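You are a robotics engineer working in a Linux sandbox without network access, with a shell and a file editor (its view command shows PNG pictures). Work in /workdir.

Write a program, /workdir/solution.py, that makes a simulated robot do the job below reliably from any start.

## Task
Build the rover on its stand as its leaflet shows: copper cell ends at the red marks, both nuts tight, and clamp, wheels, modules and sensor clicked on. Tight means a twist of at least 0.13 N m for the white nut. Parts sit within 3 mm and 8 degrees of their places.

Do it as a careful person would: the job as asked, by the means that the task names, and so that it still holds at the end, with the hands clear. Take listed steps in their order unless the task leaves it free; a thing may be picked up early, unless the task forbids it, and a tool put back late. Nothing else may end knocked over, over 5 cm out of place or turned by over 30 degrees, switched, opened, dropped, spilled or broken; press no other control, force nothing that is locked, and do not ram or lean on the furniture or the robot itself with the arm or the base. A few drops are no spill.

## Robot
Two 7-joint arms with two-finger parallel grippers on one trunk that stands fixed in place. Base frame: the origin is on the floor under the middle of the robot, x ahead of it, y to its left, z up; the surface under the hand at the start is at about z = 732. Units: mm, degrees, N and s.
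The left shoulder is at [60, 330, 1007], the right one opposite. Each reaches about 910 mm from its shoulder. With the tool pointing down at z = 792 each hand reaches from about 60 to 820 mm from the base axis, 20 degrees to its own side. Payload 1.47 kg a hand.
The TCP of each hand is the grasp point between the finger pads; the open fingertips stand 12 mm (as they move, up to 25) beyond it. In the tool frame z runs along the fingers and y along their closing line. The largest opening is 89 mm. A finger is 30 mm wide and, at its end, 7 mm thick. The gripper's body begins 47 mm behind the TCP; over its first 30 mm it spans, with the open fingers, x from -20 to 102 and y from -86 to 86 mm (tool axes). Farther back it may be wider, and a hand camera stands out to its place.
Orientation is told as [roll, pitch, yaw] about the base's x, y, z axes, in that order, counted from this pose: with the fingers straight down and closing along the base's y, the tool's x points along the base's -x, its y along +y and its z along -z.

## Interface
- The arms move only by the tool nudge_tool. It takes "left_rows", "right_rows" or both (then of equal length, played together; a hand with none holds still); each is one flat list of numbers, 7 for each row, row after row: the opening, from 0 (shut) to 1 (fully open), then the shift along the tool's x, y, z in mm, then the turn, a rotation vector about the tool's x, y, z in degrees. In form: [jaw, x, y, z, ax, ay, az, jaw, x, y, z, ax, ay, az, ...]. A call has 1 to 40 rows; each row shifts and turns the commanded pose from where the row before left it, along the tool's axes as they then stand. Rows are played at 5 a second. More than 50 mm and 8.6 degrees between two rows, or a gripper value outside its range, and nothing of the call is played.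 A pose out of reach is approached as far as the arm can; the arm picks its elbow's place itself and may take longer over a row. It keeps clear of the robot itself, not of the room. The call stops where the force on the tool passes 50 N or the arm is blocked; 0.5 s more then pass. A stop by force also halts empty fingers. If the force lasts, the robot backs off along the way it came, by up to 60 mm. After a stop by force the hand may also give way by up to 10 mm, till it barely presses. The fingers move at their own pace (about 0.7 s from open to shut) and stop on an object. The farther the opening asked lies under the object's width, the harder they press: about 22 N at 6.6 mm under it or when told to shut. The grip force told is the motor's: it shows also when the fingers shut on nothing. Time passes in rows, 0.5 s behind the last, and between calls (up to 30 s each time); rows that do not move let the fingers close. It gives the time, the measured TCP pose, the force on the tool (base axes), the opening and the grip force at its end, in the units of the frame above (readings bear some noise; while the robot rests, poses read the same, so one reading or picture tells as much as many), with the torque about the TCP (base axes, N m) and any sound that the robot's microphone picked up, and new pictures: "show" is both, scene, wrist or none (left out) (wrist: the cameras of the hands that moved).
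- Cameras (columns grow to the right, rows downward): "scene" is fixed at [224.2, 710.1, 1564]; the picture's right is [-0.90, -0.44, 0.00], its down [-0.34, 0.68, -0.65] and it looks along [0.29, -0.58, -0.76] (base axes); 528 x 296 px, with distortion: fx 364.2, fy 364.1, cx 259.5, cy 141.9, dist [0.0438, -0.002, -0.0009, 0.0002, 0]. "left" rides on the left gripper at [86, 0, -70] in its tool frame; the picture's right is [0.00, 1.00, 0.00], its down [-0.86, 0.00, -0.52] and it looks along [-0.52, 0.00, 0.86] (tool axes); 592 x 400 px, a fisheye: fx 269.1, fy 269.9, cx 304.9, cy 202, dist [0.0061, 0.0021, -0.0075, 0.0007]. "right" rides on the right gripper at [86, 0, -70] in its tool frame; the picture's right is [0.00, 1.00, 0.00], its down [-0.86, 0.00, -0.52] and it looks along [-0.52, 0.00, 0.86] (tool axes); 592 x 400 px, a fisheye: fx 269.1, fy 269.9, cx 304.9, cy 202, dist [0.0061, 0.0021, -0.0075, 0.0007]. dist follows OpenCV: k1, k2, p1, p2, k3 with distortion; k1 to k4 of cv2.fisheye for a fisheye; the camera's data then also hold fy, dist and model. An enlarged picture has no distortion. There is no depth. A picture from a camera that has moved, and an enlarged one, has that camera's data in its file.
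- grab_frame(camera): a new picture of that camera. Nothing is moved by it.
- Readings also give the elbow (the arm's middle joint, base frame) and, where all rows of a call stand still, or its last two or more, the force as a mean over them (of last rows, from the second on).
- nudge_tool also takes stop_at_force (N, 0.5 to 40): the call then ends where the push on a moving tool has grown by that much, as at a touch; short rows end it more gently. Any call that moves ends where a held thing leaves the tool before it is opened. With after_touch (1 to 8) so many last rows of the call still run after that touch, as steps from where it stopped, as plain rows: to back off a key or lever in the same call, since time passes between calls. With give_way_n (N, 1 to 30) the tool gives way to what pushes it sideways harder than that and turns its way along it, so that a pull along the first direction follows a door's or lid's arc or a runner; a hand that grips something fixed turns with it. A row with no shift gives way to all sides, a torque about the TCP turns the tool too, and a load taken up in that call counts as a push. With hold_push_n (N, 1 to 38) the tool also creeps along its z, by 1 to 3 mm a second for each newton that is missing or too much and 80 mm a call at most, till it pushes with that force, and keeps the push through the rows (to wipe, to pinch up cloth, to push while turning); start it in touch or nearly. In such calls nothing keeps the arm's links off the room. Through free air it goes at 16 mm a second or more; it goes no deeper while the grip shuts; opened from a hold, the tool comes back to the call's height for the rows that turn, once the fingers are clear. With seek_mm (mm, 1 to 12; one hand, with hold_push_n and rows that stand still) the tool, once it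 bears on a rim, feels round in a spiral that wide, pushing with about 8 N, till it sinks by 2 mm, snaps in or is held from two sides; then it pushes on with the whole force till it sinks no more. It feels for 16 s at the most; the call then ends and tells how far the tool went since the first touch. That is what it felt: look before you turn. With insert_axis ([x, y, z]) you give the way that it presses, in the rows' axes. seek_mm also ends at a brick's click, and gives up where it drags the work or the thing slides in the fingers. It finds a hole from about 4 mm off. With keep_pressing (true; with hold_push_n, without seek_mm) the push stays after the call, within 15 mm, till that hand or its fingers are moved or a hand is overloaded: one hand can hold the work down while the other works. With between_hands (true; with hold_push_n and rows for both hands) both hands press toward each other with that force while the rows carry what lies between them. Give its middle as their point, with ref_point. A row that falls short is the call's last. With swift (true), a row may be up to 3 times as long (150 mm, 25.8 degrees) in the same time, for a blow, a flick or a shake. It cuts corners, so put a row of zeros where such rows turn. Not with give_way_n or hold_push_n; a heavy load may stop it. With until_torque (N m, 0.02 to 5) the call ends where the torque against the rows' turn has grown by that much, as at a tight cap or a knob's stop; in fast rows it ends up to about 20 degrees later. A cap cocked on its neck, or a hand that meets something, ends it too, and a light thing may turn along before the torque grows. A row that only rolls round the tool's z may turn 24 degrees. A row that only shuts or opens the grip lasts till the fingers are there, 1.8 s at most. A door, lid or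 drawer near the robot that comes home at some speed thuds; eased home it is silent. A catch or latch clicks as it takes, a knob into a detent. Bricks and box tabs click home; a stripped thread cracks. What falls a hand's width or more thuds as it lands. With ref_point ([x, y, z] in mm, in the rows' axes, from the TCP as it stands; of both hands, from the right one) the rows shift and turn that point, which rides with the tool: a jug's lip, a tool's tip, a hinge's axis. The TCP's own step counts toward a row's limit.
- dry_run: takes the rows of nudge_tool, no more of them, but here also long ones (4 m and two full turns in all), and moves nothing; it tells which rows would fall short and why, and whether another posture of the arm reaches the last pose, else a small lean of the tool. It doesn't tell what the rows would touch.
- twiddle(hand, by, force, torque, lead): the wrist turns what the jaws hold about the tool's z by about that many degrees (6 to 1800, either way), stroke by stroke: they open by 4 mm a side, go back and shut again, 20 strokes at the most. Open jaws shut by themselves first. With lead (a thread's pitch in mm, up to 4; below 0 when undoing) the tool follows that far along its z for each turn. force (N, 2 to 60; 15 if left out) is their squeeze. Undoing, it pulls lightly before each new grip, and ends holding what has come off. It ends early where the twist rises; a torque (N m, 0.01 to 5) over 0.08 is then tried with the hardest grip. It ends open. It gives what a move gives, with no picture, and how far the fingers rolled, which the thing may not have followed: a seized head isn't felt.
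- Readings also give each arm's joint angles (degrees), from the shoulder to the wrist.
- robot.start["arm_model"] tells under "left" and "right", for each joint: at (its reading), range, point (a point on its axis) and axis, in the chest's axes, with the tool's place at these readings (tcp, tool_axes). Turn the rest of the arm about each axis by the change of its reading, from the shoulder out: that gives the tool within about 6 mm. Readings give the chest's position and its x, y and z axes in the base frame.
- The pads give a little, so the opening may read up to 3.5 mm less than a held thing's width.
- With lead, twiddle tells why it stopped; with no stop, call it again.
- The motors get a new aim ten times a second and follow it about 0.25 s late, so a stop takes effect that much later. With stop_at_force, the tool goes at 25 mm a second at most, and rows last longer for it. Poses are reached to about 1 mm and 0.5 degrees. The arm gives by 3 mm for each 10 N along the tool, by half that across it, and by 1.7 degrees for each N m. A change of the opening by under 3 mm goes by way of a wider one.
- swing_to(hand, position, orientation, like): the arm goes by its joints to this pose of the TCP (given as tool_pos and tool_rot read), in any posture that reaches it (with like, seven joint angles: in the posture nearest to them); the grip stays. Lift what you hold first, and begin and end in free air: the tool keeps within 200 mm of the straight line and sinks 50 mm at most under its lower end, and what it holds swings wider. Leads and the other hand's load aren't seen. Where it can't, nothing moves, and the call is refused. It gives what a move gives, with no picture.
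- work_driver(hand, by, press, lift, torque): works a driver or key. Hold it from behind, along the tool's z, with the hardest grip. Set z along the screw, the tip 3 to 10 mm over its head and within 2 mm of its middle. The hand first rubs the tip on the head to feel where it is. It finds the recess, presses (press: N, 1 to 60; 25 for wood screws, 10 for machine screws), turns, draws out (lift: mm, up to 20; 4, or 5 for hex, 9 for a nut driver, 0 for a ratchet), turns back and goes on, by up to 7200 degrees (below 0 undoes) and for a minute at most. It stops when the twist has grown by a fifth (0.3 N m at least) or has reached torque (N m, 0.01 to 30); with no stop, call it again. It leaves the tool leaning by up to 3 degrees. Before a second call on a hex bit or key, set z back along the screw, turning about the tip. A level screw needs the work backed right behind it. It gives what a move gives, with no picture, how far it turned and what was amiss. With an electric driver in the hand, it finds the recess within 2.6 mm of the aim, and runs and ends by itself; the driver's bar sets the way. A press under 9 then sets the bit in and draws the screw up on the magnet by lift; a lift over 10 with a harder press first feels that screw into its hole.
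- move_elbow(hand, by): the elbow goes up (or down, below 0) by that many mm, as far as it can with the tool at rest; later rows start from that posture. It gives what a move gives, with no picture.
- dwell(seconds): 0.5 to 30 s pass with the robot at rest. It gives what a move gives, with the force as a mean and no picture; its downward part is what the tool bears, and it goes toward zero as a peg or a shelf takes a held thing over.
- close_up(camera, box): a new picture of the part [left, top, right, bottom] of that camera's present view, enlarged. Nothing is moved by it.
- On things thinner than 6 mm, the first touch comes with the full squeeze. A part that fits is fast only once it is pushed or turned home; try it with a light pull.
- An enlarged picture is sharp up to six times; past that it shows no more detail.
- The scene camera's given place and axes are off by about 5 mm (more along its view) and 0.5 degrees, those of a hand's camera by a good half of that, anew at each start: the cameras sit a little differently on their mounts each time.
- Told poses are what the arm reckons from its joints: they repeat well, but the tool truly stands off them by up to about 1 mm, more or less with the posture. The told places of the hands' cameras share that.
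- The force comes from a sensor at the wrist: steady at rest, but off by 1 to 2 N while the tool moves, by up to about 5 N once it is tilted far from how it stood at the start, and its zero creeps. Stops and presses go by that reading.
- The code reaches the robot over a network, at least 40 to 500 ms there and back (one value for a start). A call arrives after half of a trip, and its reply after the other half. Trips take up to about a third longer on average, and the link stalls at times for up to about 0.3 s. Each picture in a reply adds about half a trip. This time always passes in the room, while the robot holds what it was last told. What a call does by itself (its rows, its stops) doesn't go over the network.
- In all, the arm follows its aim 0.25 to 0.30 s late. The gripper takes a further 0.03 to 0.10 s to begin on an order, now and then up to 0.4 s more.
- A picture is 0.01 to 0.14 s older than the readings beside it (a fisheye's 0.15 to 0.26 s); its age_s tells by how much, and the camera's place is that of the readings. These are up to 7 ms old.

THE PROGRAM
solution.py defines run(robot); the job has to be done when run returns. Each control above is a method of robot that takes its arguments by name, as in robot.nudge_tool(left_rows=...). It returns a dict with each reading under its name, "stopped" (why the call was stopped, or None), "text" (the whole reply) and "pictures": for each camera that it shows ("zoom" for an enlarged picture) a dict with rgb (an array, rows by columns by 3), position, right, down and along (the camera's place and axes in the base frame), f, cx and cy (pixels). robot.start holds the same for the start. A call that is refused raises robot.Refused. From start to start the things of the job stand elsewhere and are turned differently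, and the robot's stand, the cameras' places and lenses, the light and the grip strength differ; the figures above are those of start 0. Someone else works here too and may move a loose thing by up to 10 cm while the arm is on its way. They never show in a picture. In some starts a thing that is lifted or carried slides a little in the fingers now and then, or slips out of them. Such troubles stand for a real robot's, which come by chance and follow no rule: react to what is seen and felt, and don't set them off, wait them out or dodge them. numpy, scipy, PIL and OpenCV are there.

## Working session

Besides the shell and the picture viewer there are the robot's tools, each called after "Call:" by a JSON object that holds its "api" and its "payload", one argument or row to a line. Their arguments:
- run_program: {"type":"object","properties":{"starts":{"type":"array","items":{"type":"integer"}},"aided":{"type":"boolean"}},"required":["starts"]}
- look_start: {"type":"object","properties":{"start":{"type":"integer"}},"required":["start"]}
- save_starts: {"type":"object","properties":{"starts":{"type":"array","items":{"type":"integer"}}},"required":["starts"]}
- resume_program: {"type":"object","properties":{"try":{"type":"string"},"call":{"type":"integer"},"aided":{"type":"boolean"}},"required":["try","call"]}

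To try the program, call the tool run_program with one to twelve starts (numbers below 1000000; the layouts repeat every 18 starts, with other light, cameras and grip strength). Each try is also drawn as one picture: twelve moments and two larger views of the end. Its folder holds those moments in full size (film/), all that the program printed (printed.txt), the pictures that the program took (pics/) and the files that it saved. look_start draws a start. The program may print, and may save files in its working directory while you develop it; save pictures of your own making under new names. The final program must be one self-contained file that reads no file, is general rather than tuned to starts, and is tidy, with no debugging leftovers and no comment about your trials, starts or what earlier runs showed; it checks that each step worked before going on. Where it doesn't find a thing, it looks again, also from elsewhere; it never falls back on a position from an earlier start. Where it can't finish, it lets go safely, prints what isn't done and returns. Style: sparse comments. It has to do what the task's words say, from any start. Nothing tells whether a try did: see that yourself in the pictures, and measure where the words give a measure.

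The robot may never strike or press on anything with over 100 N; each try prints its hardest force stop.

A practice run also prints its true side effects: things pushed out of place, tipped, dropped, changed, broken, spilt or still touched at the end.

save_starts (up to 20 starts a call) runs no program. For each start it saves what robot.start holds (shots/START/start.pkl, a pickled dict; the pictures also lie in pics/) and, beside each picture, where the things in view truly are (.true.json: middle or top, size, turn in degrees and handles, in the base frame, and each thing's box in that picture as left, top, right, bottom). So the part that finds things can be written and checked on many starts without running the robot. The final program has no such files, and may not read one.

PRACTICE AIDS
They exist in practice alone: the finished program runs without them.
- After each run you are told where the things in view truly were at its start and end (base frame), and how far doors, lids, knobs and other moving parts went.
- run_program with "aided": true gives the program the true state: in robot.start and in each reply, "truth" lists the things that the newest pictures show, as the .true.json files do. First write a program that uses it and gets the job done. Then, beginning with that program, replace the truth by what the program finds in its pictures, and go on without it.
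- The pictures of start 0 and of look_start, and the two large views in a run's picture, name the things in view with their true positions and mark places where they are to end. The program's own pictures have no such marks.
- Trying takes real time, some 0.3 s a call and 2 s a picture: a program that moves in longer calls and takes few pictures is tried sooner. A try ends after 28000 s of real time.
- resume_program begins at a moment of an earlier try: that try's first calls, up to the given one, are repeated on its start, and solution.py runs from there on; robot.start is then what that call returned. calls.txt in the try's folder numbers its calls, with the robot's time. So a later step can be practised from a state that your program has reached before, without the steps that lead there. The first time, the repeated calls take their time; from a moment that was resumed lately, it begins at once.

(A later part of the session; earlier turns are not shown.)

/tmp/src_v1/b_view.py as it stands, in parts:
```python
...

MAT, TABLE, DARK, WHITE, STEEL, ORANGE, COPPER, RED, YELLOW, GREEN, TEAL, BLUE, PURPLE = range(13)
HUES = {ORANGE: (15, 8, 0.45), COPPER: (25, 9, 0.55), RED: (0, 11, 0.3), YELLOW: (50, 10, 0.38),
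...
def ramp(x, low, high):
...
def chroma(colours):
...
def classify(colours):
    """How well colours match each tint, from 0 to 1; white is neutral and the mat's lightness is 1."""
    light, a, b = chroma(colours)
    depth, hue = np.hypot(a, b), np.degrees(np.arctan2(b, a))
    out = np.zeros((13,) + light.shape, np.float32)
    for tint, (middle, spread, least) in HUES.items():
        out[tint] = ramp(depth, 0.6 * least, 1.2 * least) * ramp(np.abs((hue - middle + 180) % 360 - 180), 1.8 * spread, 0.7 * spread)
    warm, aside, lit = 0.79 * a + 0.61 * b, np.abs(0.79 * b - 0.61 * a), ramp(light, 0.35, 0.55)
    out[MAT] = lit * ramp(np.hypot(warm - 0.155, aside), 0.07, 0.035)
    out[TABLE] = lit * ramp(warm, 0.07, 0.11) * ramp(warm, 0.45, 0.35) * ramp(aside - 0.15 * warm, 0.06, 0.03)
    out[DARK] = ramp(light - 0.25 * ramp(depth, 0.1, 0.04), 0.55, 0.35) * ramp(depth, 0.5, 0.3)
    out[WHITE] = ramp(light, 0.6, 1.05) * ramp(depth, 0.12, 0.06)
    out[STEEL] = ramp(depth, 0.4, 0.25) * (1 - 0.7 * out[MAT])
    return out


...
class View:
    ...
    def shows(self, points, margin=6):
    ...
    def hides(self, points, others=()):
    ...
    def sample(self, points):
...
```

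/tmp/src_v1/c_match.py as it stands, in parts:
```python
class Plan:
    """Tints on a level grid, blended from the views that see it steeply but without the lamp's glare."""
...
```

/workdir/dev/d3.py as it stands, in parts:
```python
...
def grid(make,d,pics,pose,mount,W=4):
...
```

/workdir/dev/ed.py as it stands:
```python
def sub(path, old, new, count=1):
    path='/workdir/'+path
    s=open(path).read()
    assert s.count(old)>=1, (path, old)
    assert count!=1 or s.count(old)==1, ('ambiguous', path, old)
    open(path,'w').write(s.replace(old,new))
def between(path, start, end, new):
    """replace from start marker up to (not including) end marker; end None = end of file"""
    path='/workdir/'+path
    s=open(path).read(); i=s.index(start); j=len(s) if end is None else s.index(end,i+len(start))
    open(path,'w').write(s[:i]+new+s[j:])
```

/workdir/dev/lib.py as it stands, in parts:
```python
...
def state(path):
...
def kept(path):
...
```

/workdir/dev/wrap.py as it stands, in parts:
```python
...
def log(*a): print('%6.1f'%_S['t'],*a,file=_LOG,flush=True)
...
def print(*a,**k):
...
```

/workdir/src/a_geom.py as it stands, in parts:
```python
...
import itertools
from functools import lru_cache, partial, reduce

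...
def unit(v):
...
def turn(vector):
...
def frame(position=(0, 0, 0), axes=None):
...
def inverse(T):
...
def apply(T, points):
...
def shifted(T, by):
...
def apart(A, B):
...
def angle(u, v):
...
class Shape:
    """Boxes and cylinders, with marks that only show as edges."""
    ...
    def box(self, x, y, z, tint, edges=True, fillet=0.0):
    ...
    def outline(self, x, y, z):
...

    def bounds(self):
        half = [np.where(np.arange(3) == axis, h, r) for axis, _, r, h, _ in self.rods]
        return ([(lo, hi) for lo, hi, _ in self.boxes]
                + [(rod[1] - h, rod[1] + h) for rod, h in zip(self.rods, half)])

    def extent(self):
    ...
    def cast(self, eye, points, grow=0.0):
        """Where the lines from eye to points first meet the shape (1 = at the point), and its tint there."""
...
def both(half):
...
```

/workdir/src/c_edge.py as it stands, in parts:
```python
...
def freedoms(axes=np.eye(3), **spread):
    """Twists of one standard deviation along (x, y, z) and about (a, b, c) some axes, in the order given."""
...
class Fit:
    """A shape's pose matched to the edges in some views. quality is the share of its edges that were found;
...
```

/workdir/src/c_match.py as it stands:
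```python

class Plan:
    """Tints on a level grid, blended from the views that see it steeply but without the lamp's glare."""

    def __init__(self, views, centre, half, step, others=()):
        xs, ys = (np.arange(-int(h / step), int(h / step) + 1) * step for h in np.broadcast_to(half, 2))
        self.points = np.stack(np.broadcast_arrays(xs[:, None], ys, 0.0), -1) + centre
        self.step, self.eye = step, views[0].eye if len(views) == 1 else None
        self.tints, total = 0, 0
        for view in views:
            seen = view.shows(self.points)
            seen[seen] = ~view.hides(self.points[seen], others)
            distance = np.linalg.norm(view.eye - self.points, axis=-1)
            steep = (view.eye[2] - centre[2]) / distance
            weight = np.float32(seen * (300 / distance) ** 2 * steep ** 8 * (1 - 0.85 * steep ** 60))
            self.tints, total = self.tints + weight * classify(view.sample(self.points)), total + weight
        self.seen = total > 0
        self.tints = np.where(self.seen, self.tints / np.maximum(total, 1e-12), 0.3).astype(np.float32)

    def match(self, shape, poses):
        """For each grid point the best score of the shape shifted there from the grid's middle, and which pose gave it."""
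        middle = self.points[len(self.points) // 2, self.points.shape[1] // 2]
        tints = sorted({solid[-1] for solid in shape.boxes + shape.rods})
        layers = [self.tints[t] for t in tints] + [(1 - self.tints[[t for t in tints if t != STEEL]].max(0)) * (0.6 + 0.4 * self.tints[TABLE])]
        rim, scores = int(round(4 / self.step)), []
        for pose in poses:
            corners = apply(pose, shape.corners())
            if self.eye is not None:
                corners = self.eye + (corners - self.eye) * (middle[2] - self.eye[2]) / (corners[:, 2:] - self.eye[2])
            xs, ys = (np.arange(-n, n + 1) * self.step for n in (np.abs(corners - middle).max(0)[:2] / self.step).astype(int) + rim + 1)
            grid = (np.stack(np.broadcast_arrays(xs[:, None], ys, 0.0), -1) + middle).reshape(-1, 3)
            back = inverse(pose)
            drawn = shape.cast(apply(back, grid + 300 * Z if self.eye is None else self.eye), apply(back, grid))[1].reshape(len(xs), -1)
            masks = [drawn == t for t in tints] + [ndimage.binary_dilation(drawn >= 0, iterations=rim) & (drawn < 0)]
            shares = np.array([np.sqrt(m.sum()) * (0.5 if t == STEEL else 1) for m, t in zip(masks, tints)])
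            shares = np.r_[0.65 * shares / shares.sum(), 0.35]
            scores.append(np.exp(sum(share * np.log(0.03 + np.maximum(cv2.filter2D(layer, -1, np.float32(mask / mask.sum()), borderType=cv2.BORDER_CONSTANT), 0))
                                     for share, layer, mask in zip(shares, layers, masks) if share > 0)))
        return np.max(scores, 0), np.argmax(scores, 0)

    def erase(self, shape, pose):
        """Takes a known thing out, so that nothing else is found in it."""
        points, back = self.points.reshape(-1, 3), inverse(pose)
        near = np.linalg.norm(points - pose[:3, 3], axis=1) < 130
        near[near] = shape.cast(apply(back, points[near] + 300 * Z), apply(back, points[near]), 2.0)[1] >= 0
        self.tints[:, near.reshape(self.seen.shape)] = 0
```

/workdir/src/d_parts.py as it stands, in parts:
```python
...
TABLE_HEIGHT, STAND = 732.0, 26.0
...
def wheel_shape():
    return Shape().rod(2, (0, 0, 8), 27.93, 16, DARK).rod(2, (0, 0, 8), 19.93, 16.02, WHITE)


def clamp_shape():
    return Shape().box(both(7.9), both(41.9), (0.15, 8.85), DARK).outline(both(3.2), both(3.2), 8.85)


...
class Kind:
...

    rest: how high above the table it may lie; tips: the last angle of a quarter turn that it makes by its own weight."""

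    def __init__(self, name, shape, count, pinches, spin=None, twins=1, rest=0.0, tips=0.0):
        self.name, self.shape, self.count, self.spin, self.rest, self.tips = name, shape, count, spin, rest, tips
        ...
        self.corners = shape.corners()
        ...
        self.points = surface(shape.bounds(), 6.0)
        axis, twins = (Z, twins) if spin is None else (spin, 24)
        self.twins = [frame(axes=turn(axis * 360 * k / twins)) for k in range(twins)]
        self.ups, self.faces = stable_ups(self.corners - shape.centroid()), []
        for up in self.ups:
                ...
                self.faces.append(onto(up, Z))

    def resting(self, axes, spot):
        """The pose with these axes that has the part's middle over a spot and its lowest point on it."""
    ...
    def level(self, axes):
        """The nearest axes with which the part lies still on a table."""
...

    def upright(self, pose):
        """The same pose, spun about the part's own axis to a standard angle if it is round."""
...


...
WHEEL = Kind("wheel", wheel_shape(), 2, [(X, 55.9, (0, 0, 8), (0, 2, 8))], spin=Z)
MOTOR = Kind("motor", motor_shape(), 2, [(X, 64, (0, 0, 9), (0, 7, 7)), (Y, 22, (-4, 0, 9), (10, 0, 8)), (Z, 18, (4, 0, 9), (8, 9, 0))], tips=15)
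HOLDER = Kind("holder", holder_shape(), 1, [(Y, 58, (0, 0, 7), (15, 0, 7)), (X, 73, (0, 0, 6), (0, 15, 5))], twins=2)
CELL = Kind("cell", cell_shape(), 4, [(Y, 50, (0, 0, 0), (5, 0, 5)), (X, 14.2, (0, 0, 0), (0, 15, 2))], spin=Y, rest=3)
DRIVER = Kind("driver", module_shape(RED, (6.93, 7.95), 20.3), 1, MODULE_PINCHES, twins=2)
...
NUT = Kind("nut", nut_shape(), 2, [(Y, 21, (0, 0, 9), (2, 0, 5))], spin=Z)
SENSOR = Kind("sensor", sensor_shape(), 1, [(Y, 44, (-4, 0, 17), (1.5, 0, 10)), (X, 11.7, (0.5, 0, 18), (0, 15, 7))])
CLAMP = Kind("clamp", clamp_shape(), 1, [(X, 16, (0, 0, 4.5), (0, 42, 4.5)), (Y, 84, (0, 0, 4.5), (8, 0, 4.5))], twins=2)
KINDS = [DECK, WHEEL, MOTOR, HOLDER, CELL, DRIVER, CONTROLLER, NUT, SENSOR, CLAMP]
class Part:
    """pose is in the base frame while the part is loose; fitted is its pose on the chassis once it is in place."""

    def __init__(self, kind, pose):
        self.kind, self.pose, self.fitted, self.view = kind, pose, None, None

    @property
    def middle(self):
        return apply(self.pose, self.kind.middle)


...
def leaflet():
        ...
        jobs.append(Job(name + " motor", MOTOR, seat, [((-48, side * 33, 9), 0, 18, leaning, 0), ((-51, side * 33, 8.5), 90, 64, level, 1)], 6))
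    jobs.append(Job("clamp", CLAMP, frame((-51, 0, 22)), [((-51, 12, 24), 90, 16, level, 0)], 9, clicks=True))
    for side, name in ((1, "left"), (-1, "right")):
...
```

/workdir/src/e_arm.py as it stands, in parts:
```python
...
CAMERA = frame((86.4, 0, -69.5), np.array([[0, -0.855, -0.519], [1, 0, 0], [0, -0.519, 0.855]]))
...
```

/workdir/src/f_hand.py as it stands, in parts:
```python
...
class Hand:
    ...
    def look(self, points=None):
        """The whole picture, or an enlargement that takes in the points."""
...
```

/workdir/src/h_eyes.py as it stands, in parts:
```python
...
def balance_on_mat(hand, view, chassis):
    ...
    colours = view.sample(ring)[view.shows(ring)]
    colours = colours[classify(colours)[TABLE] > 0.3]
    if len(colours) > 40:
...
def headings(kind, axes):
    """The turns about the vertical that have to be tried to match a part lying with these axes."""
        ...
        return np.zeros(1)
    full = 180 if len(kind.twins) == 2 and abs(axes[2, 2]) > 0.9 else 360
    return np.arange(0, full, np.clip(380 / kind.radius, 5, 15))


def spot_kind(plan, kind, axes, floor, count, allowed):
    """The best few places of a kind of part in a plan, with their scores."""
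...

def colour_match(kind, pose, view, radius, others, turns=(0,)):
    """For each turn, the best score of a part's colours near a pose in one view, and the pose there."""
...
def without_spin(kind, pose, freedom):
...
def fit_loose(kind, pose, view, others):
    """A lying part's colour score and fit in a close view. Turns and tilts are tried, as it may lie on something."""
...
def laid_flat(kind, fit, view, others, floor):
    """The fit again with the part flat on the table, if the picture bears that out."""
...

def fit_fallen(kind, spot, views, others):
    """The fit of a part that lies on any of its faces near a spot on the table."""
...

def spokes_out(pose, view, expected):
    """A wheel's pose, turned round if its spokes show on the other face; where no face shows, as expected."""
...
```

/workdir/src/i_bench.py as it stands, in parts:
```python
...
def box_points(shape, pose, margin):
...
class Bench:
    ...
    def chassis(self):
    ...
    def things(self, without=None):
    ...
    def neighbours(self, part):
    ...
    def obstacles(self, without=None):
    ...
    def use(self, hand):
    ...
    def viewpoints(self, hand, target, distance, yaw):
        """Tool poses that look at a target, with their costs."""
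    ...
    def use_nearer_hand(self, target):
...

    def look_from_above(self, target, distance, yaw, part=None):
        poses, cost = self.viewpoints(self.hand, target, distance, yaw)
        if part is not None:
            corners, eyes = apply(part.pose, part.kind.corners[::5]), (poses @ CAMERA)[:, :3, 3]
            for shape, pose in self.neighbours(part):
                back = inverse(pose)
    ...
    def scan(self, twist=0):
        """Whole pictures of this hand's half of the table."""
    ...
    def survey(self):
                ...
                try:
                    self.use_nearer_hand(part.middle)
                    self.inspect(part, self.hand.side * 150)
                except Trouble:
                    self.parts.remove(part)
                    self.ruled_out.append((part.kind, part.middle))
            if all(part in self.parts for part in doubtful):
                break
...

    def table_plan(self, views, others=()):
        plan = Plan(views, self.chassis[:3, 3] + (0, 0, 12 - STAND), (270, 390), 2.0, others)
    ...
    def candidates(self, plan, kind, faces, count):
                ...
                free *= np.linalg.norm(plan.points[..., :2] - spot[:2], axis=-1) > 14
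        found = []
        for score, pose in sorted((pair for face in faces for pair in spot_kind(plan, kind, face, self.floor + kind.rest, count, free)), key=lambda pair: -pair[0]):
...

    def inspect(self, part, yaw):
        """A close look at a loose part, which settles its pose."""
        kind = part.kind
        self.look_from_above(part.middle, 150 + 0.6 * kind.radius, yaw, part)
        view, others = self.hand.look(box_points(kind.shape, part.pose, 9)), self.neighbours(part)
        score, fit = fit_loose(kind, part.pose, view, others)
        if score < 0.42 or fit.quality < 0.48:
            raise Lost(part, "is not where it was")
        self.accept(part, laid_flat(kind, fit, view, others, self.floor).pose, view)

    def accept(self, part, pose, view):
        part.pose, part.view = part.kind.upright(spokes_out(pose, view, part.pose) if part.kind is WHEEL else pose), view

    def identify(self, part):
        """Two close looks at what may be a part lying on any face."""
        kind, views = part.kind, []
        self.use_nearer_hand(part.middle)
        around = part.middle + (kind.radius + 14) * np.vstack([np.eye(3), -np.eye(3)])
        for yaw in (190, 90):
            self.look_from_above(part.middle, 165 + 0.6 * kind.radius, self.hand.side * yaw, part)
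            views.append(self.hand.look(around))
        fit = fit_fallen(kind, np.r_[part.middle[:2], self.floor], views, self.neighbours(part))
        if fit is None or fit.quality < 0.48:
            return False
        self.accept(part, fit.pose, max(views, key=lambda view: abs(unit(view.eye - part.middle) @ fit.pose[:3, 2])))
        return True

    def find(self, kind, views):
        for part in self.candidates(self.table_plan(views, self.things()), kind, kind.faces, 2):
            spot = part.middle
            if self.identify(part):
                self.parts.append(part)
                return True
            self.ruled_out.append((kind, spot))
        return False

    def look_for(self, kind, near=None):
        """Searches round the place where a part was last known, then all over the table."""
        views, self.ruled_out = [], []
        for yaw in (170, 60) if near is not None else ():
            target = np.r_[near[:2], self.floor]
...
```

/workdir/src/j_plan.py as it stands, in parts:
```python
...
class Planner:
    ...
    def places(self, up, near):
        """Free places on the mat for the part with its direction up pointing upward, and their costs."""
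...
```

View /tmp/a.png

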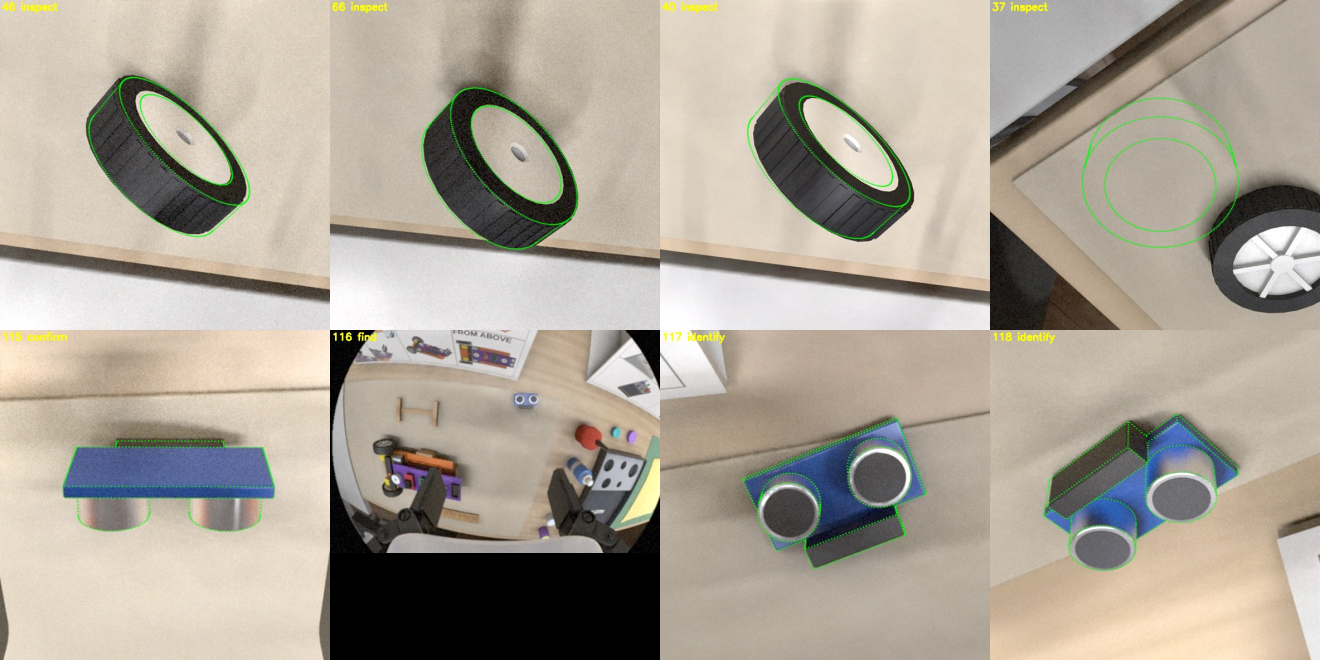

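```bash
cd /workdir && cat > /tmp/e1.py <<'EOF'
exec(open('/workdir/dev/ed.py').read())
# tints
sub('src/b_view.py','MAT, TABLE, DARK, WHITE, STEEL, ORANGE, COPPER, RED, YELLOW, GREEN, TEAL, BLUE, PURPLE = range(13)',
 'MAT, TABLE, PALE, STEEL, DARK, WHITE, ORANGE, COPPER, RED, YELLOW, GREEN, TEAL, BLUE, PURPLE = range(14)')
sub('src/b_view.py','np.zeros((13,) + light.shape','np.zeros((PURPLE + 1,) + light.shape')
sub('src/b_view.py','''    out[STEEL] = ramp(depth, 0.4, 0.25) * (1 - 0.7 * out[MAT])
''','''    out[STEEL] = ramp(depth, 0.4, 0.25) * (1 - 0.7 * out[MAT])
    out[PALE] = lit * ramp(depth, 0.35, 0.25) * (1 - 0.4 * out[MAT])
''')
between('src/c_match.py','class Plan:',None,'''class Plan:
    """Tints on a level grid, blended from the views that see it steeply but without the lamp's glare."""

    def __init__(self, views, centre, half, step, others=()):
        xs, ys = (np.arange(-int(h / step), int(h / step) + 1) * step for h in np.broadcast_to(half, 2))
        self.points = np.stack(np.broadcast_arrays(xs[:, None], ys, 0.0), -1) + centre
        self.centre, self.step, self.eye = centre, step, views[0].eye if len(views) == 1 else None
        self.tints, total = 0, 0
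        for view in views:
            seen = view.shows(self.points)
            seen[seen] = ~view.hides(self.points[seen], others)
            distance = np.linalg.norm(view.eye - self.points, axis=-1)
            steep = (view.eye[2] - centre[2]) / distance
            weight = np.float32(seen * (300 / distance) ** 2 * steep ** 8 * (1 - 0.85 * steep ** 60))
            self.tints, total = self.tints + weight * classify(view.sample(self.points)), total + weight
        self.seen = total > 0
        self.tints = np.where(self.seen, self.tints / np.maximum(total, 1e-12), 0.3).astype(np.float32)

    def flatten(self, points):
        """Where points show on the grid's level."""
        return points if self.eye is None else self.eye + (points - self.eye) * (self.centre - self.eye)[2] / (points[..., 2:] - self.eye[2])

    def read(self, layer, points):
        index = (self.flatten(points) - self.points[0, 0])[..., :2] / self.step
        return ndimage.map_coordinates(layer, np.moveaxis(index, -1, 0), order=1)

    def draw(self, shape, pose, grid, grow=0.0):
        """The shape's tint at each grid point, or -1."""
        back, points = inverse(pose), grid.reshape(-1, 3)
        eye = points + 300 * Z if self.eye is None else self.eye
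        return shape.cast(apply(back, eye), apply(back, points), grow)[1].reshape(grid.shape[:2])

    def window(self, shape, pose):
        index = (self.flatten(apply(pose, shape.corners())) - self.points[0, 0])[:, :2] / self.step
        return tuple(slice(max(int(i.min()) - 4, 0), max(int(i.max()) + 5, 0)) for i in index.T)

    def scores(self, shape, poses):
        """For each pose, how well the shape matches when shifted from the grid's centre to each grid point."""
        tints, corners = shape.tints(), shape.corners()
        layers = [self.tints[t] for t in tints] + [(1 - self.tints[[t for t in tints if t > STEEL]].max(0)) * (0.6 + 0.4 * self.tints[TABLE])]
        rim = int(round(4 / self.step))
        for pose in poses:
            reach = np.abs(self.flatten(apply(pose, corners)) - self.centre).max(0)[:2]
            xs, ys = (np.arange(-n, n + 1) * self.step for n in (reach / self.step).astype(int) + rim + 1)
            drawn = self.draw(shape, pose, np.stack(np.broadcast_arrays(xs[:, None], ys, 0.0), -1) + self.centre)
            masks = [drawn == t for t in tints] + [ndimage.binary_dilation(drawn >= 0, iterations=rim) & (drawn < 0)]
            shares = np.array([np.sqrt(m.sum()) * (1 if t > STEEL else 0.5) for m, t in zip(masks, tints)])
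            shares = np.r_[0.65 * shares / shares.sum(), 0.35]
            yield np.exp(sum(share * np.log(0.03 + np.maximum(cv2.filter2D(layer, -1, np.float32(mask / mask.sum()), borderType=cv2.BORDER_CONSTANT), 0))
                             for share, layer, mask in zip(shares, layers, masks) if share > 0))

    def match(self, shape, poses):
        """The best score at each grid point, and which pose gave it."""
        scores = list(self.scores(shape, poses))
        return np.max(scores, 0), np.argmax(scores, 0)

    def erase(self, shape, pose):
        """Takes a known thing out, so that nothing else is found in it."""
        window = self.window(shape, pose)
        self.tints[(slice(None), *window)] *= self.draw(shape, pose, self.points[window], 2.0) < 0

    def explained(self, things):
        """How far known things account for the colour at each grid point."""
        share = np.zeros(self.seen.shape, np.float32)
        for shape, pose in things:
            window = self.window(shape, pose)
            drawn = self.draw(shape, pose, self.points[window])
            for tint in np.unique(drawn[drawn >= 0]):
                near = ndimage.binary_dilation(drawn == tint, iterations=int(3 / self.step + 0.9))
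                share[window] = np.maximum(share[window], near * ramp(self.tints[tint][window], 0.1, 0.7))
        return share * self.seen

    def traces(self, kind, things):
        """How much of a kind's main tint, in patches of about its size, is not accounted for."""
        layer = self.tints[kind.shape.tints()[-1]] * self.seen * (1 - self.explained(things))
        narrow, wide = (cv2.GaussianBlur(layer, (0, 0), size * kind.radius / self.step) for size in (0.35, 0.9))
        return narrow - wide
''')
sub('src/a_geom.py','''    def bounds(self):''','''    def tints(self):
        return sorted({solid[-1] for solid in self.boxes + self.rods})

    def bounds(self):''')
sub('src/d_parts.py','19.93, 16.02, WHITE','19.93, 16.02, PALE')
sub('src/d_parts.py','''    return Shape().box(both(7.9), both(41.9), (0.15, 8.85), DARK).outline(both(3.2), both(3.2), 8.85)''',
'''    return Shape().box(both(7.9), both(41.9), both(4.35), DARK).outline(both(3.2), both(3.2), 4.35).outline(both(3.2), both(3.2), -4.35)''')
sub('src/d_parts.py','''    rest: how high above the table it may lie; tips: the last angle of a quarter turn that it makes by its own weight."""

    def __init__(self, name, shape, count, pinches, spin=None, twins=1, rest=0.0, tips=0.0):''','''    spin: the axis about which it is round; flips: the axes about which half a turn leaves it the same;
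    rest: how high above the table it may lie; tips: the last angle of a quarter turn that it makes by its own weight."""

    def __init__(self, name, shape, count, pinches, spin=None, flips=(), rest=0.0, tips=0.0):''')
sub('src/d_parts.py','''        axis, twins = (Z, twins) if spin is None else (spin, 24)
        self.twins = [frame(axes=turn(axis * 360 * k / twins)) for k in range(twins)]
''','''        turns = [axis * 180 for axis in flips] if spin is None else [spin * by for by in range(15, 360, 15)]
        self.twins = [np.eye(4)] + [frame(axes=turn(vector)) for vector in turns]
''')
sub('src/d_parts.py','twins=2)\nKINDS','flips=(X, Y, Z))\nKINDS')
sub('src/d_parts.py','twins=2','flips=(Z,)',3)
sub('src/d_parts.py','[(X, 16, (0, 0, 4.5), (0, 42, 4.5)), (Y, 84, (0, 0, 4.5), (8, 0, 4.5))]','[(X, 16, (0, 0, 0), (0, 42, 4.5)), (Y, 84, (0, 0, 0), (8, 0, 4.5)), (Z, 9, (0, 0, 0), (8, 42, 0))]')
sub('src/d_parts.py','frame((-51, 0, 22)), [((-51, 12, 24)','frame((-51, 0, 26.5)), [((-51, 12, 24)')
sub('src/d_parts.py','''[(Y, 44, (-4, 0, 17), (1.5, 0, 10)), (X, 11.7, (0.5, 0, 18), (0, 15, 7))])''','''[(Y, 44, (-4, 0, 17), (1.5, 0, 10)), (Y, 42.5, (2, 0, 17.85), (4, 0, 1)), (X, 11.7, (0.5, 0, 18), (0, 15, 7))])''')
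sub('src/d_parts.py','''    def upright(self, pose):''','''    def tilt(self, up, other):
        """The angle between two of the part's directions, up to its symmetry."""
        return min(angle(apply(twin, up), other) for twin in self.twins)

    def lies_at(self, pose, seat):
        if self.spin is None:
            swing = min(apart(pose @ twin, seat)[1] for twin in self.twins)
        else:
            swing = angle(pose[:3, :3] @ self.spin, seat[:3, :3] @ self.spin)
        return swing < 5 and np.linalg.norm(apply(pose, self.middle) - apply(seat, self.middle)) < 2.8

    def upright(self, pose):''')
sub('src/d_parts.py','''    """pose is in the base frame while the part is loose; fitted is its pose on the chassis once it is in place."""

    def __init__(self, kind, pose):
        self.kind, self.pose, self.fitted, self.view = kind, pose, None, None
''','''    """pose is in the base frame while the part is loose; fitted is its pose on the chassis once it is in place."""

    def __init__(self, kind, pose):
        self.kind, self.pose, self.fitted, self.view = kind, pose, None, None

    @property
    def bottom(self):
        return apply(self.pose, self.kind.corners)[:, 2].min()
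''')
# eyes
between('src/h_eyes.py','    colours = colours[classify(colours)[TABLE] > 0.3]','        cast =','''    light, a, b = chroma(colours)
    colours = colours[(light > 0.6 * np.percentile(light, 70)) & (np.hypot(a, b) < 0.4)]
    if len(colours) > 40:
''')
sub('src/h_eyes.py','''    full = 180 if len(kind.twins) == 2 and abs(axes[2, 2]) > 0.9 else 360
''','''    full = 180 if any(np.trace(twin[:3, :3] @ turn(axes[2] * 180)) > 2.5 for twin in kind.twins) else 360
''')
between('src/h_eyes.py','def spot_kind','def colour_match','''def spot_kind(plan, kind, floor, count, allowed):
    """The best few places of a kind of part, lying as it comes, in a plan; with their scores."""
    poses = [kind.resting(turn(Z * yaw), np.r_[plan.centre[:2], floor]) for yaw in headings(kind, np.eye(3))]
    scores, which = plan.match(kind.shape, poses)
    scores, found = scores * allowed, []
    for _ in range(count):
        at = np.unravel_index(scores.argmax(), scores.shape)
        found.append((float(scores[at]), shifted(poses[which[at]], plan.points[at] - plan.centre)))
        local = apply(inverse(found[-1][1]), plan.points + (0, 0, apply(found[-1][1], kind.middle)[2] - plan.centre[2]))
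        lo, hi = kind.shape.extent()
        scores[((local > lo - 6) & (local < hi + 6)).all(-1)] = 0
    return found


''')
between('src/h_eyes.py','def fit_fallen','def spokes_out','''def lattice(*ranges):
    return np.stack(np.meshgrid(*ranges), -1).reshape(-1, len(ranges))


class Locator:
    """Finds how a part lies near a spot, on any face or propped on things that reach up to top."""

    def __init__(self, kind, spot, views, others, floor, top):
        self.kind, self.views, self.others, self.floor = kind, views, others, floor
        self.lifts, step = np.arange(0, max(top - floor, 0) + 1, 2.0), max(0.9, kind.radius / 18)
        across = np.arange(-24, 25, 2.0)
        points = lattice(across + spot[0], across + spot[1], np.arange(floor + 4, top + kind.radius, 2))
        plans = [Plan([view], spot, kind.radius + 60, 1.5) for view in views]
        self.centre = points[sum(plan.read(plan.traces(kind, others), points) for plan in plans).argmax()]
        self.plans = [Plan([view], self.centre, 1.75 * kind.radius + 14, step, others) for view in views]
        for plan in self.plans:
            plan.tints *= 1 - 0.7 * plan.explained(others)
        self.across = np.arange(-9, 10) * step

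    def placed(self, axes):
        """The best pose with these axes by its colours, after its score."""
        kind = self.kind
        low = kind.resting(axes, np.r_[self.centre[:2], self.floor])
        lifts = self.lifts[np.argsort(np.abs(apply(low, kind.middle)[2] + self.lifts - self.centre[2]))[:9]]
        pose, shifts = shifted(low, Z * lifts[0]), lattice(self.across, self.across, lifts - lifts[0])
        middle, scores = apply(pose, kind.middle), 1
        for plan in self.plans:
            scores *= plan.read(next(plan.scores(kind.shape, [pose])), plan.flatten(middle + shifts) - plan.flatten(middle) + plan.centre)
        return scores.max() ** (1 / len(self.plans)), shifted(pose, shifts[scores.argmax()])

    def best(self, orientations, count):
        """The best few poses that differ from each other."""
        found, corners = [], self.kind.corners[::3]
        for score, pose in sorted(map(self.placed, orientations), key=lambda pair: -pair[0]):
            if len(found) < count and all(apart(pose @ twin, other)[1] > 24 for _, other in found for twin in self.kind.twins):
                found.append((score, pose))
        return found

    def climb(self, score, pose):
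        for by in (14, 9, 6, 4):
            for axis in np.vstack([np.eye(3), -np.eye(3)]):
                score, pose = max((score, pose), self.placed(turn(axis * by) @ pose[:3, :3]), key=lambda pair: pair[0])
        return score, pose

    def refine(self, pose, propped):
        kind = self.kind
        for reach in (1.2, 0.7):
            swing = reach * (60 / kind.radius + 1)
            spread = dict(x=reach, y=reach, z=reach, a=swing, b=swing, c=swing) if propped else dict(x=reach, y=reach, c=swing, z=0.6, a=2, b=2)
            fit = Fit(kind.shape, pose, self.views, without_spin(kind, pose, freedoms(**spread)), self.others)
            pose = fit.pose
        return fit

    def fit(self):
        kind = self.kind
        lying = self.best([turn(Z * yaw) @ face for face in kind.faces for yaw in headings(kind, face)], 6)
        starts = [(*pair, False) for pair in lying]
        if len(self.lifts) > 1:
            anyhow = Rotation.random(500 // min(len(kind.twins), 4), 0).as_matrix()
            starts += [(*self.climb(*pair), True) for pair in lying[:2] + self.best(anyhow, 5)]
        least = max(0.4, 0.8 * max(score for score, _, _ in starts))
        fits = [(score * (1 - 0.1 * propped), self.refine(pose, propped)) for score, pose, propped in starts if score > least]
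        return max(fits, key=lambda pair: pair[0] * pair[1].evidence)[1] if fits else None


''')
sub('src/h_eyes.py','found, corners = [], self.kind.corners[::3]','found = []')
EOF
python3 /tmp/e1.py && grep -l "IDENTIFY" runs/01[3-6]*/log.txt && grep -h "IDENTIFY\|FIND" runs/015*/log.txt runs/016_start{19,20,22,24}/log.txt | cut -c1-120
```

```text
runs/013_start13/log.txt
runs/014_start13/log.txt
runs/014_start3/log.txt
runs/014_start8/log.txt
runs/015_start13/log.txt
runs/015_start3/log.txt
runs/016_start19/log.txt
runs/016_start20/log.txt
runs/016_start22/log.txt
runs/016_start24/log.txt
runs/016_start25/log.txt
 128.8 FIND motor v004
 145.2 IDENTIFY True motor [555.37  77.34 749.91] up [-0.01 -0.    1.  ] v006
 236.6 FIND clamp v022
 244.4 IDENTIFY True clamp [499.22 122.94 737.09] up [0. 0. 1.] v024
 305.7 FIND wheel v033
 313.1 IDENTIFY True wheel [490.85 233.38 740.29] up [-0.  0.  1.] v035
 345.8 FIND wheel v038
 353.0 IDENTIFY True wheel [562.93 226.56 740.31] up [0. 0. 1.] v040
 348.6 FIND wheel v038
 355.9 IDENTIFY True wheel [478.42 153.57 739.99] up [-0. -0.  1.] v040
1095.6 FIND sensor v116
1106.7 IDENTIFY True sensor [ 781.43 -255.17  738.76] up [ 1.   -0.   -0.01] v118
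 264.6 FIND clamp v021
 273.6 IDENTIFY True clamp [512.69  97.02 737.19] up [0.01 0.   1.  ] v023
 487.8 FIND wheel v047
 494.9 IDENTIFY False wheel [389.59 314.57 760.78] up [-0.92  0.38 -0.  ] v049
 503.5 IDENTIFY False wheel [581.59  96.57 760.78] up [-0.92  0.38 -0.  ] v051
 507.1 FIND wheel v053
 518.8 IDENTIFY False wheel [629.59  90.57 760.78] up [-0.92  0.38 -0.  ] v055
 528.2 IDENTIFY False wheel [639.59 122.57 760.78] up [-0.92  0.38 -0.  ] v057
 542.0 FIND wheel v061
 550.3 IDENTIFY False wheel [585.59 112.57 760.78] up [-0.92  0.38 -0.  ] v063
 560.4 IDENTIFY True wheel [402.01 270.65 761.14] up [ 1.  0. -0.] v065
 570.4 FIND wheel v067
 579.1 IDENTIFY False wheel [583.59 104.57 760.78] up [-0.92  0.38 -0.  ] v069
 588.3 IDENTIFY False wheel [389.59 314.57 760.78] up [-0.92  0.38 -0.  ] v071
 592.3 FIND wheel v073
 603.2 IDENTIFY False wheel [629.59  90.57 760.78] up [-0.92  0.38 -0.  ] v075
 612.9 IDENTIFY False wheel [577.59  88.57 760.78] up [-0.92  0.38 -0.  ] v077
 627.3 FIND wheel v081
 635.8 IDENTIFY True wheel [402.04 270.39 761.4 ] up [ 1.  0. -0.] v083
 732.7 FIND wheel v093
 741.3 IDENTIFY False wheel [585.59 114.57 760.78] up [-0.92  0.38 -0.  ] v095
 750.5 IDENTIFY False wheel [427.59 300.57 760.78] up [-0.92  0.38 -0.  ] v097
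 754.4 FIND wheel v099
 765.4 IDENTIFY False wheel [629.59 108.57 760.78] up [-0.92  0.38 -0.  ] v101
 775.1 IDENTIFY False wheel [583.59 100.57 760.78] up [-0.92  0.38 -0.  ] v103
 789.4 FIND wheel v107
 797.8 IDENTIFY False wheel [573.59  82.57 760.78] up [-0.92  0.38 -0.  ] v109
 807.0 IDENTIFY True wheel [440.02 252.04 760.99] up [ 1. -0.  0.] v111
 820.8 FIND wheel v113
 829.3 IDENTIFY False wheel [589.59 108.57 760.78] up [-0.92  0.38 -0.  ] v115
 838.6 IDENTIFY False wheel [433.59 286.57 760.78] up [-0.92  0.38 -0.  ] v117
 842.8 FIND wheel v119
 853.7 IDENTIFY False wheel [627.59 108.57 760.78] up [-0.92  0.38 -0.  ] v121
 863.3 IDENTIFY False wheel [579.59  84.57 760.78] up [-0.92  0.38 -0.  ] v123
 878.8 FIND wheel v127
 887.1 IDENTIFY True wheel [440.12 252.25 761.76] up [1. 0. 0.] v129
1166.7 FIND wheel v155
1175.3 IDENTIFY False wheel [601.59 100.57 760.78] up [-0.92  0.38 -0.  ] v157
1182.8 IDENTIFY False wheel [431.59 268.57 760.78] up [-0.92  0.38 -0.  ] v159
1187.1 FIND wheel v161
1198.0 IDENTIFY False wheel [641.59 112.57 760.78] up [-0.92  0.38 -0.  ] v163
1207.7 IDENTIFY False wheel [635.59  94.57 760.78] up [-0.92  0.38 -0.  ] v165
1221.3 FIND wheel v169
1229.8 IDENTIFY False wheel [573.59  70.57 760.78] up [-0.92  0.38 -0.  ] v171
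1237.3 IDENTIFY True wheel [443.18 246.89 761.25] up [ 1. -0. -0.] v173
 392.8 FIND wheel v041
 399.1 IDENTIFY False wheel [427.58 253.65 759.95] up [-0.92  0.38 -0.  ] v043
 407.4 IDENTIFY False wheel [403.58 263.65 759.95] up [-0.92  0.38 -0.  ] v045
 410.2 FIND wheel v047
 419.6 IDENTIFY True wheel [419.39 220.79 761.22] up [ 1. -0. -0.] v049
 674.2 FIND nut v098
 681.8 IDENTIFY True nut [ 480.72 -217.31  739.22] up [-0. -0.  1.] v100
```

```bash
cd /workdir && cat > /tmp/e2.py <<'EOF'
exec(open('/workdir/dev/ed.py').read())
between('src/i_bench.py','    def table_plan(self','    def inspect(self','''    def likelihood(self, kind, points):
        """How far places deserve a look for a kind of part: on the table, near the mat, and not ruled out."""
        room, cells = self.room, self.room.cells(points)
        off_mat = ndimage.distance_transform_edt(~room.mat)[cells] * room.STEP
        weight = ndimage.binary_erosion(room.table, iterations=2)[cells] * (1 - 0.3 * ramp(off_mat, 30, 70))
        for other, spot in self.ruled_out:
            if other is kind:
                weight *= np.linalg.norm(points[..., :2] - spot[:2], axis=-1) > 14
        return weight

    def search(self, views):
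        """Looks in the views for the parts that are unaccounted for, lying as they come."""
        plan = Plan(views, self.chassis[:3, 3] + (0, 0, 12 - STAND), (270, 390), 2.0)
        plan.seen &= ndimage.binary_erosion(self.room.table[self.room.cells(plan.points)], iterations=2)
        plan.tints *= plan.seen
        for thing in self.things():
            plan.erase(*thing)
        for kind in KINDS:
            missing = kind.count - sum(part.kind is kind for part in self.parts)
            for score, pose in spot_kind(plan, kind, self.floor + kind.rest, missing, plan.seen * self.likelihood(kind, plan.points)) if missing else ():
                if score > 0.42:
                    self.parts.append(Part(kind, pose))
                    plan.erase(kind.shape, pose)

''')
between('src/i_bench.py','    def inspect(self',None,'''    def inspect(self, part, yaw):
        """A close look at a loose part, which settles its pose; tells whether the part was there."""
        kind = part.kind
        self.look_from_above(part.middle, 150 + 0.6 * kind.radius, yaw, part)
        view, others = self.hand.look(box_points(kind.shape, part.pose, 9)), self.neighbours(part)
        score, fit = fit_loose(kind, part.pose, view, others)
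        if score < 0.42 or fit.quality < 0.48:
            return False
        self.accept(part, laid_flat(kind, fit, view, others, self.floor).pose, view)
        return True

    def accept(self, part, pose, view):
        part.pose, part.view = part.kind.upright(spokes_out(pose, view, part.pose) if part.kind is WHEEL else pose), view

    def identify(self, part):
        """Three close looks for a part that lies anyhow near its supposed place; tells whether it was there."""
        kind, spot, views = part.kind, part.middle, []
        around = spot + (kind.radius + 20) * np.vstack([np.eye(3), -np.eye(3)])
        for yaw in (230, 130, 30):
            self.look_from_above(spot, 165 + 0.6 * kind.radius, self.hand.side * yaw, part, [view.eye for view in views])
            views.append(self.hand.look(around))
        near = np.linalg.norm(self.room.points[..., :2] - spot[:2], axis=-1) < kind.radius + 8
        top = min(self.obstacles(part).near[near].max(), spot[2] + 20)
        fit = Locator(kind, spot, views, self.neighbours(part), self.floor, max(top, self.floor)).fit()
        if fit is None or fit.quality < 0.48:
            return False
        self.accept(part, fit.pose, max(views, key=lambda view: abs(unit(view.eye - spot) @ fit.pose[:3, 2])))
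        return True

    def suspects(self, kind, views, near):
        """The likeliest places, on the table or on what stands there, for a missing part."""
        points, scores, count = self.room.points.copy(), 0, 0
        points[..., 2] = self.obstacles().tight + 8
        for view in views:
            plan = Plan([view], self.chassis[:3, 3] + (0, 0, 8 - STAND), (330, 450), 2.0)
            scores += plan.read(plan.traces(kind, self.things()), points)
            count += plan.read(np.float32(plan.seen), points)
        scores *= self.likelihood(kind, points) * ~ndimage.binary_dilation(self.room.heights > 0, iterations=4) / np.maximum(count, 1)
        if near is not None:
            scores *= 1 - 0.7 * ramp(np.linalg.norm(points[..., :2] - near[:2], axis=-1), 110, 260)
        while scores.max() > 0.03:
            spot = points[np.unravel_index(scores.argmax(), scores.shape)]
            scores[np.linalg.norm(points[..., :2] - spot[:2], axis=-1) < 0.6 * kind.radius + 12] = 0
            yield spot

    def find(self, kind, views, near):
        for spot in itertools.islice(self.suspects(kind, views, near), 2):
            part = Part(kind, frame(spot - kind.middle))
            self.ruled_out.append((kind, spot))
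            self.use_nearer_hand(spot)
            if self.identify(part):
                self.parts.append(part)
                return True
        return False

    def look_for(self, kind, near=None):
        """Searches round the place where a part was last known, then all over the table."""
        views = []
        for yaw in (170, 60) if near is not None else ():
            target = np.r_[near[:2], self.floor]
            self.use_nearer_hand(target)
            self.look_from_above(target, 290, self.hand.side * yaw)
            views.append(self.hand.look())
            if self.find(kind, views, near):
                return
        for twist in (40, -40):
            for hand in sorted(self.hands, key=lambda hand: hand is not self.hand):
                self.use(hand)
                if self.find(kind, self.scan(twist), near):
                    return
''')
sub('src/i_bench.py','''    def look_from_above(self, target, distance, yaw, part=None):
        poses, cost = self.viewpoints(self.hand, target, distance, yaw)
        if part is not None:
            corners, eyes = apply(part.pose, part.kind.corners[::5]), (poses @ CAMERA)[:, :3, 3]
''','''    def look_from_above(self, target, distance, yaw, part=None, earlier=()):
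        """Brings the camera to a place from which nothing hides the part, away from its earlier places."""
        poses, cost = self.viewpoints(self.hand, target, distance, yaw)
        eyes = (poses @ CAMERA)[:, :3, 3]
        for eye in earlier:
            cost += 4 * ramp(unit(eyes - target) @ unit(eye - target), 0.8, 1)
        if part is not None:
            corners = apply(part.pose, part.kind.corners[::5])
''')
sub('src/i_bench.py','''                try:
                    self.use_nearer_hand(part.middle)
                    self.inspect(part, self.hand.side * 150)
                except Trouble:
                    self.parts.remove(part)
''','''                with suppress(Trouble):
                    self.use_nearer_hand(part.middle)
                    self.inspect(part, self.hand.side * 150)
                if part.view is None:
                    self.parts.remove(part)
''')
sub('src/a_geom.py','from functools','from contextlib import suppress\nfrom functools')
EOF
python3 /tmp/e2.py && cat > dev/t24.py <<'EOF'
exec(open('/workdir/dev/lib.py').read())
import re
# offline: suspects on stored FIND views
def near_state(d,t):
    log=open(d+'/log.txt').read(); calls=[(float(a),int(b)) for a,b in re.findall(r'([\d.]+) ===== .*? #(\d+)',log)]
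    return state(d+'/state_%d.gz'%[c for tt,c in calls if tt<=t][-1])[0]
for d in sys.argv[1:]:
    d='runs/'+d; lines=[l for l in open(d+'/log.txt') if 'FIND' in l or 'IDENTIFY' in l]
    for i,l in enumerate(lines[:40]):
        if 'FIND' not in l: continue
        n=int(re.search(r'v(\d+)',l)[1]); v,kind,_,others=kept(d+'/v%03d.pkl'%n); b=near_state(d,float(l.split()[0]))
        true=next((np.array(re.search(r'\[(.*?)\]',x)[1].split(),float) for x in lines[i:] if 'IDENTIFY True' in x),None)
        b.things=lambda without=None: others; b.ruled_out=[]
        t=time.time(); s=list(itertools.islice(b.suspects(kind,[v],true+(60,40,0)),4))
        print(d,kind.name,n,true,[(tuple(x.round().tolist()),int(np.linalg.norm(x-true))) for x in s],'%.1f'%(time.time()-t))
EOF
python3 dev/t24.py 015_start13 015_start3 016_start19 016_start20 016_start24 016_start22
```

```text
runs/015_start13 motor 4 [555.37  77.34 749.91] [((543.0, 83.0, 741.0), 16)] 0.1
runs/015_start3 clamp 22 [499.22 122.94 737.09] [((485.0, 125.0, 740.0), 14), ((493.0, 293.0, 740.0), 170), ((617.0, 293.0, 740.0), 207), ((523.0, 119.0, 740.0), 24)] 0.1
runs/015_start3 wheel 33 [490.85 233.38 740.29] [((513.0, 229.0, 740.0), 22), ((491.0, 209.0, 740.0), 23), ((499.0, 255.0, 740.0), 23), ((463.0, 233.0, 740.0), 27)] 0.1
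runs/015_start3 wheel 38 [562.93 226.56 740.31] [((585.0, 223.0, 740.0), 22), ((571.0, 249.0, 740.0), 24), ((563.0, 203.0, 740.0), 23), ((535.0, 231.0, 740.0), 28)] 0.1
runs/016_start19 wheel 38 [478.42 153.57 739.99] [((499.0, 164.0, 740.0), 23), ((493.0, 134.0, 740.0), 24), ((473.0, 178.0, 740.0), 24), ((459.0, 136.0, 740.0), 26)] 0.1
runs/016_start19 sensor 116 [ 781.43 -255.17  738.76] [((783.0, -254.0, 740.0), 2), ((649.0, -422.0, 740.0), 213), ((687.0, -376.0, 740.0), 153)] 0.1
runs/016_start20 clamp 21 [512.69  97.02 737.19] [((515.0, 82.0, 741.0), 15), ((517.0, 120.0, 741.0), 24), ((527.0, 46.0, 766.0), 60), ((507.0, 242.0, 741.0), 145)] 0.1
runs/016_start24 wheel 41 [419.39 220.79 761.22] [((417.0, 218.0, 740.0), 21), ((389.0, 230.0, 740.0), 38), ((483.0, 294.0, 740.0), 99), ((513.0, 294.0, 740.0), 120)] 0.1
runs/016_start24 wheel 47 [419.39 220.79 761.22] [((437.0, 246.0, 740.0), 37), ((407.0, 248.0, 740.0), 36), ((451.0, 220.0, 740.0), 37), ((363.0, 294.0, 740.0), 95)] 0.1
runs/016_start24 nut 98 [ 480.72 -217.31  739.22] [((483.0, -220.0, 740.0), 3), ((567.0, -146.0, 761.0), 114), ((515.0, -370.0, 740.0), 156), ((461.0, -100.0, 740.0), 119)] 0.1
runs/016_start22 wheel 47 [402.01 270.65 761.14] [((373.0, 279.0, 741.0), 36), ((401.0, 267.0, 741.0), 20), ((567.0, 345.0, 741.0), 182), ((449.0, 345.0, 741.0), 90)] 0.1
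runs/016_start22 wheel 53 [402.01 270.65 761.14] [((421.0, 295.0, 741.0), 36), ((391.0, 299.0, 741.0), 36), ((561.0, 119.0, 806.0), 224), ((435.0, 269.0, 741.0), 38)] 0.1
runs/016_start22 wheel 61 [402.01 270.65 761.14] [((349.0, 291.0, 741.0), 60), ((403.0, 275.0, 741.0), 20), ((373.0, 273.0, 741.0), 35), ((575.0, 125.0, 741.0), 226)] 0.1
runs/016_start22 wheel 67 [402.04 270.39 761.4 ] [((373.0, 279.0, 741.0), 36), ((401.0, 267.0, 741.0), 20), ((457.0, 345.0, 741.0), 94), ((567.0, 345.0, 741.0), 182)] 0.1
runs/016_start22 wheel 73 [402.04 270.39 761.4 ] [((421.0, 295.0, 741.0), 37), ((391.0, 299.0, 741.0), 36), ((561.0, 119.0, 806.0), 224), ((431.0, 267.0, 741.0), 35)] 0.1
runs/016_start22 wheel 81 [402.04 270.39 761.4 ] [((345.0, 291.0, 741.0), 64), ((399.0, 277.0, 741.0), 21), ((425.0, 263.0, 741.0), 31), ((577.0, 125.0, 741.0), 228)] 0.1
runs/016_start22 wheel 93 [440.02 252.04 760.99] [((409.0, 263.0, 741.0), 38), ((429.0, 241.0, 741.0), 25), ((581.0, 113.0, 741.0), 198), ((577.0, 83.0, 741.0), 218)] 0.1
runs/016_start22 wheel 99 [440.02 252.04 760.99] [((455.0, 281.0, 741.0), 38), ((461.0, 251.0, 741.0), 28), ((563.0, 115.0, 806.0), 189), ((637.0, 109.0, 741.0), 244)] 0.1
runs/016_start22 wheel 107 [440.02 252.04 760.99] [((389.0, 281.0, 741.0), 62), ((441.0, 265.0, 741.0), 23), ((577.0, 121.0, 741.0), 190), ((419.0, 285.0, 741.0), 43)] 0.1
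runs/016_start22 wheel 113 [440.12 252.25 761.76] [((409.0, 265.0, 741.0), 39), ((427.0, 241.0, 741.0), 26), ((581.0, 113.0, 741.0), 199), ((577.0, 83.0, 741.0), 218)] 0.1
runs/016_start22 wheel 119 [440.12 252.25 761.76] [((455.0, 281.0, 741.0), 38), ((461.0, 251.0, 741.0), 29), ((563.0, 115.0, 806.0), 189), ((639.0, 111.0, 741.0), 244)] 0.1
runs/016_start22 wheel 127 [440.12 252.25 761.76] [((391.0, 281.0, 741.0), 60), ((441.0, 265.0, 741.0), 24), ((577.0, 121.0, 741.0), 190), ((549.0, 71.0, 741.0), 212)] 0.1
runs/016_start22 wheel 155 [443.18 246.89 761.25] [((411.0, 247.0, 741.0), 38), ((431.0, 269.0, 741.0), 32), ((595.0, 103.0, 741.0), 210), ((515.0, 157.0, 741.0), 116)] 0.1
runs/016_start22 wheel 161 [443.18 246.89 761.25] [((459.0, 271.0, 741.0), 35), ((443.0, 245.0, 741.0), 20), ((515.0, 121.0, 768.0), 145), ((563.0, 95.0, 791.0), 195)] 0.1
```

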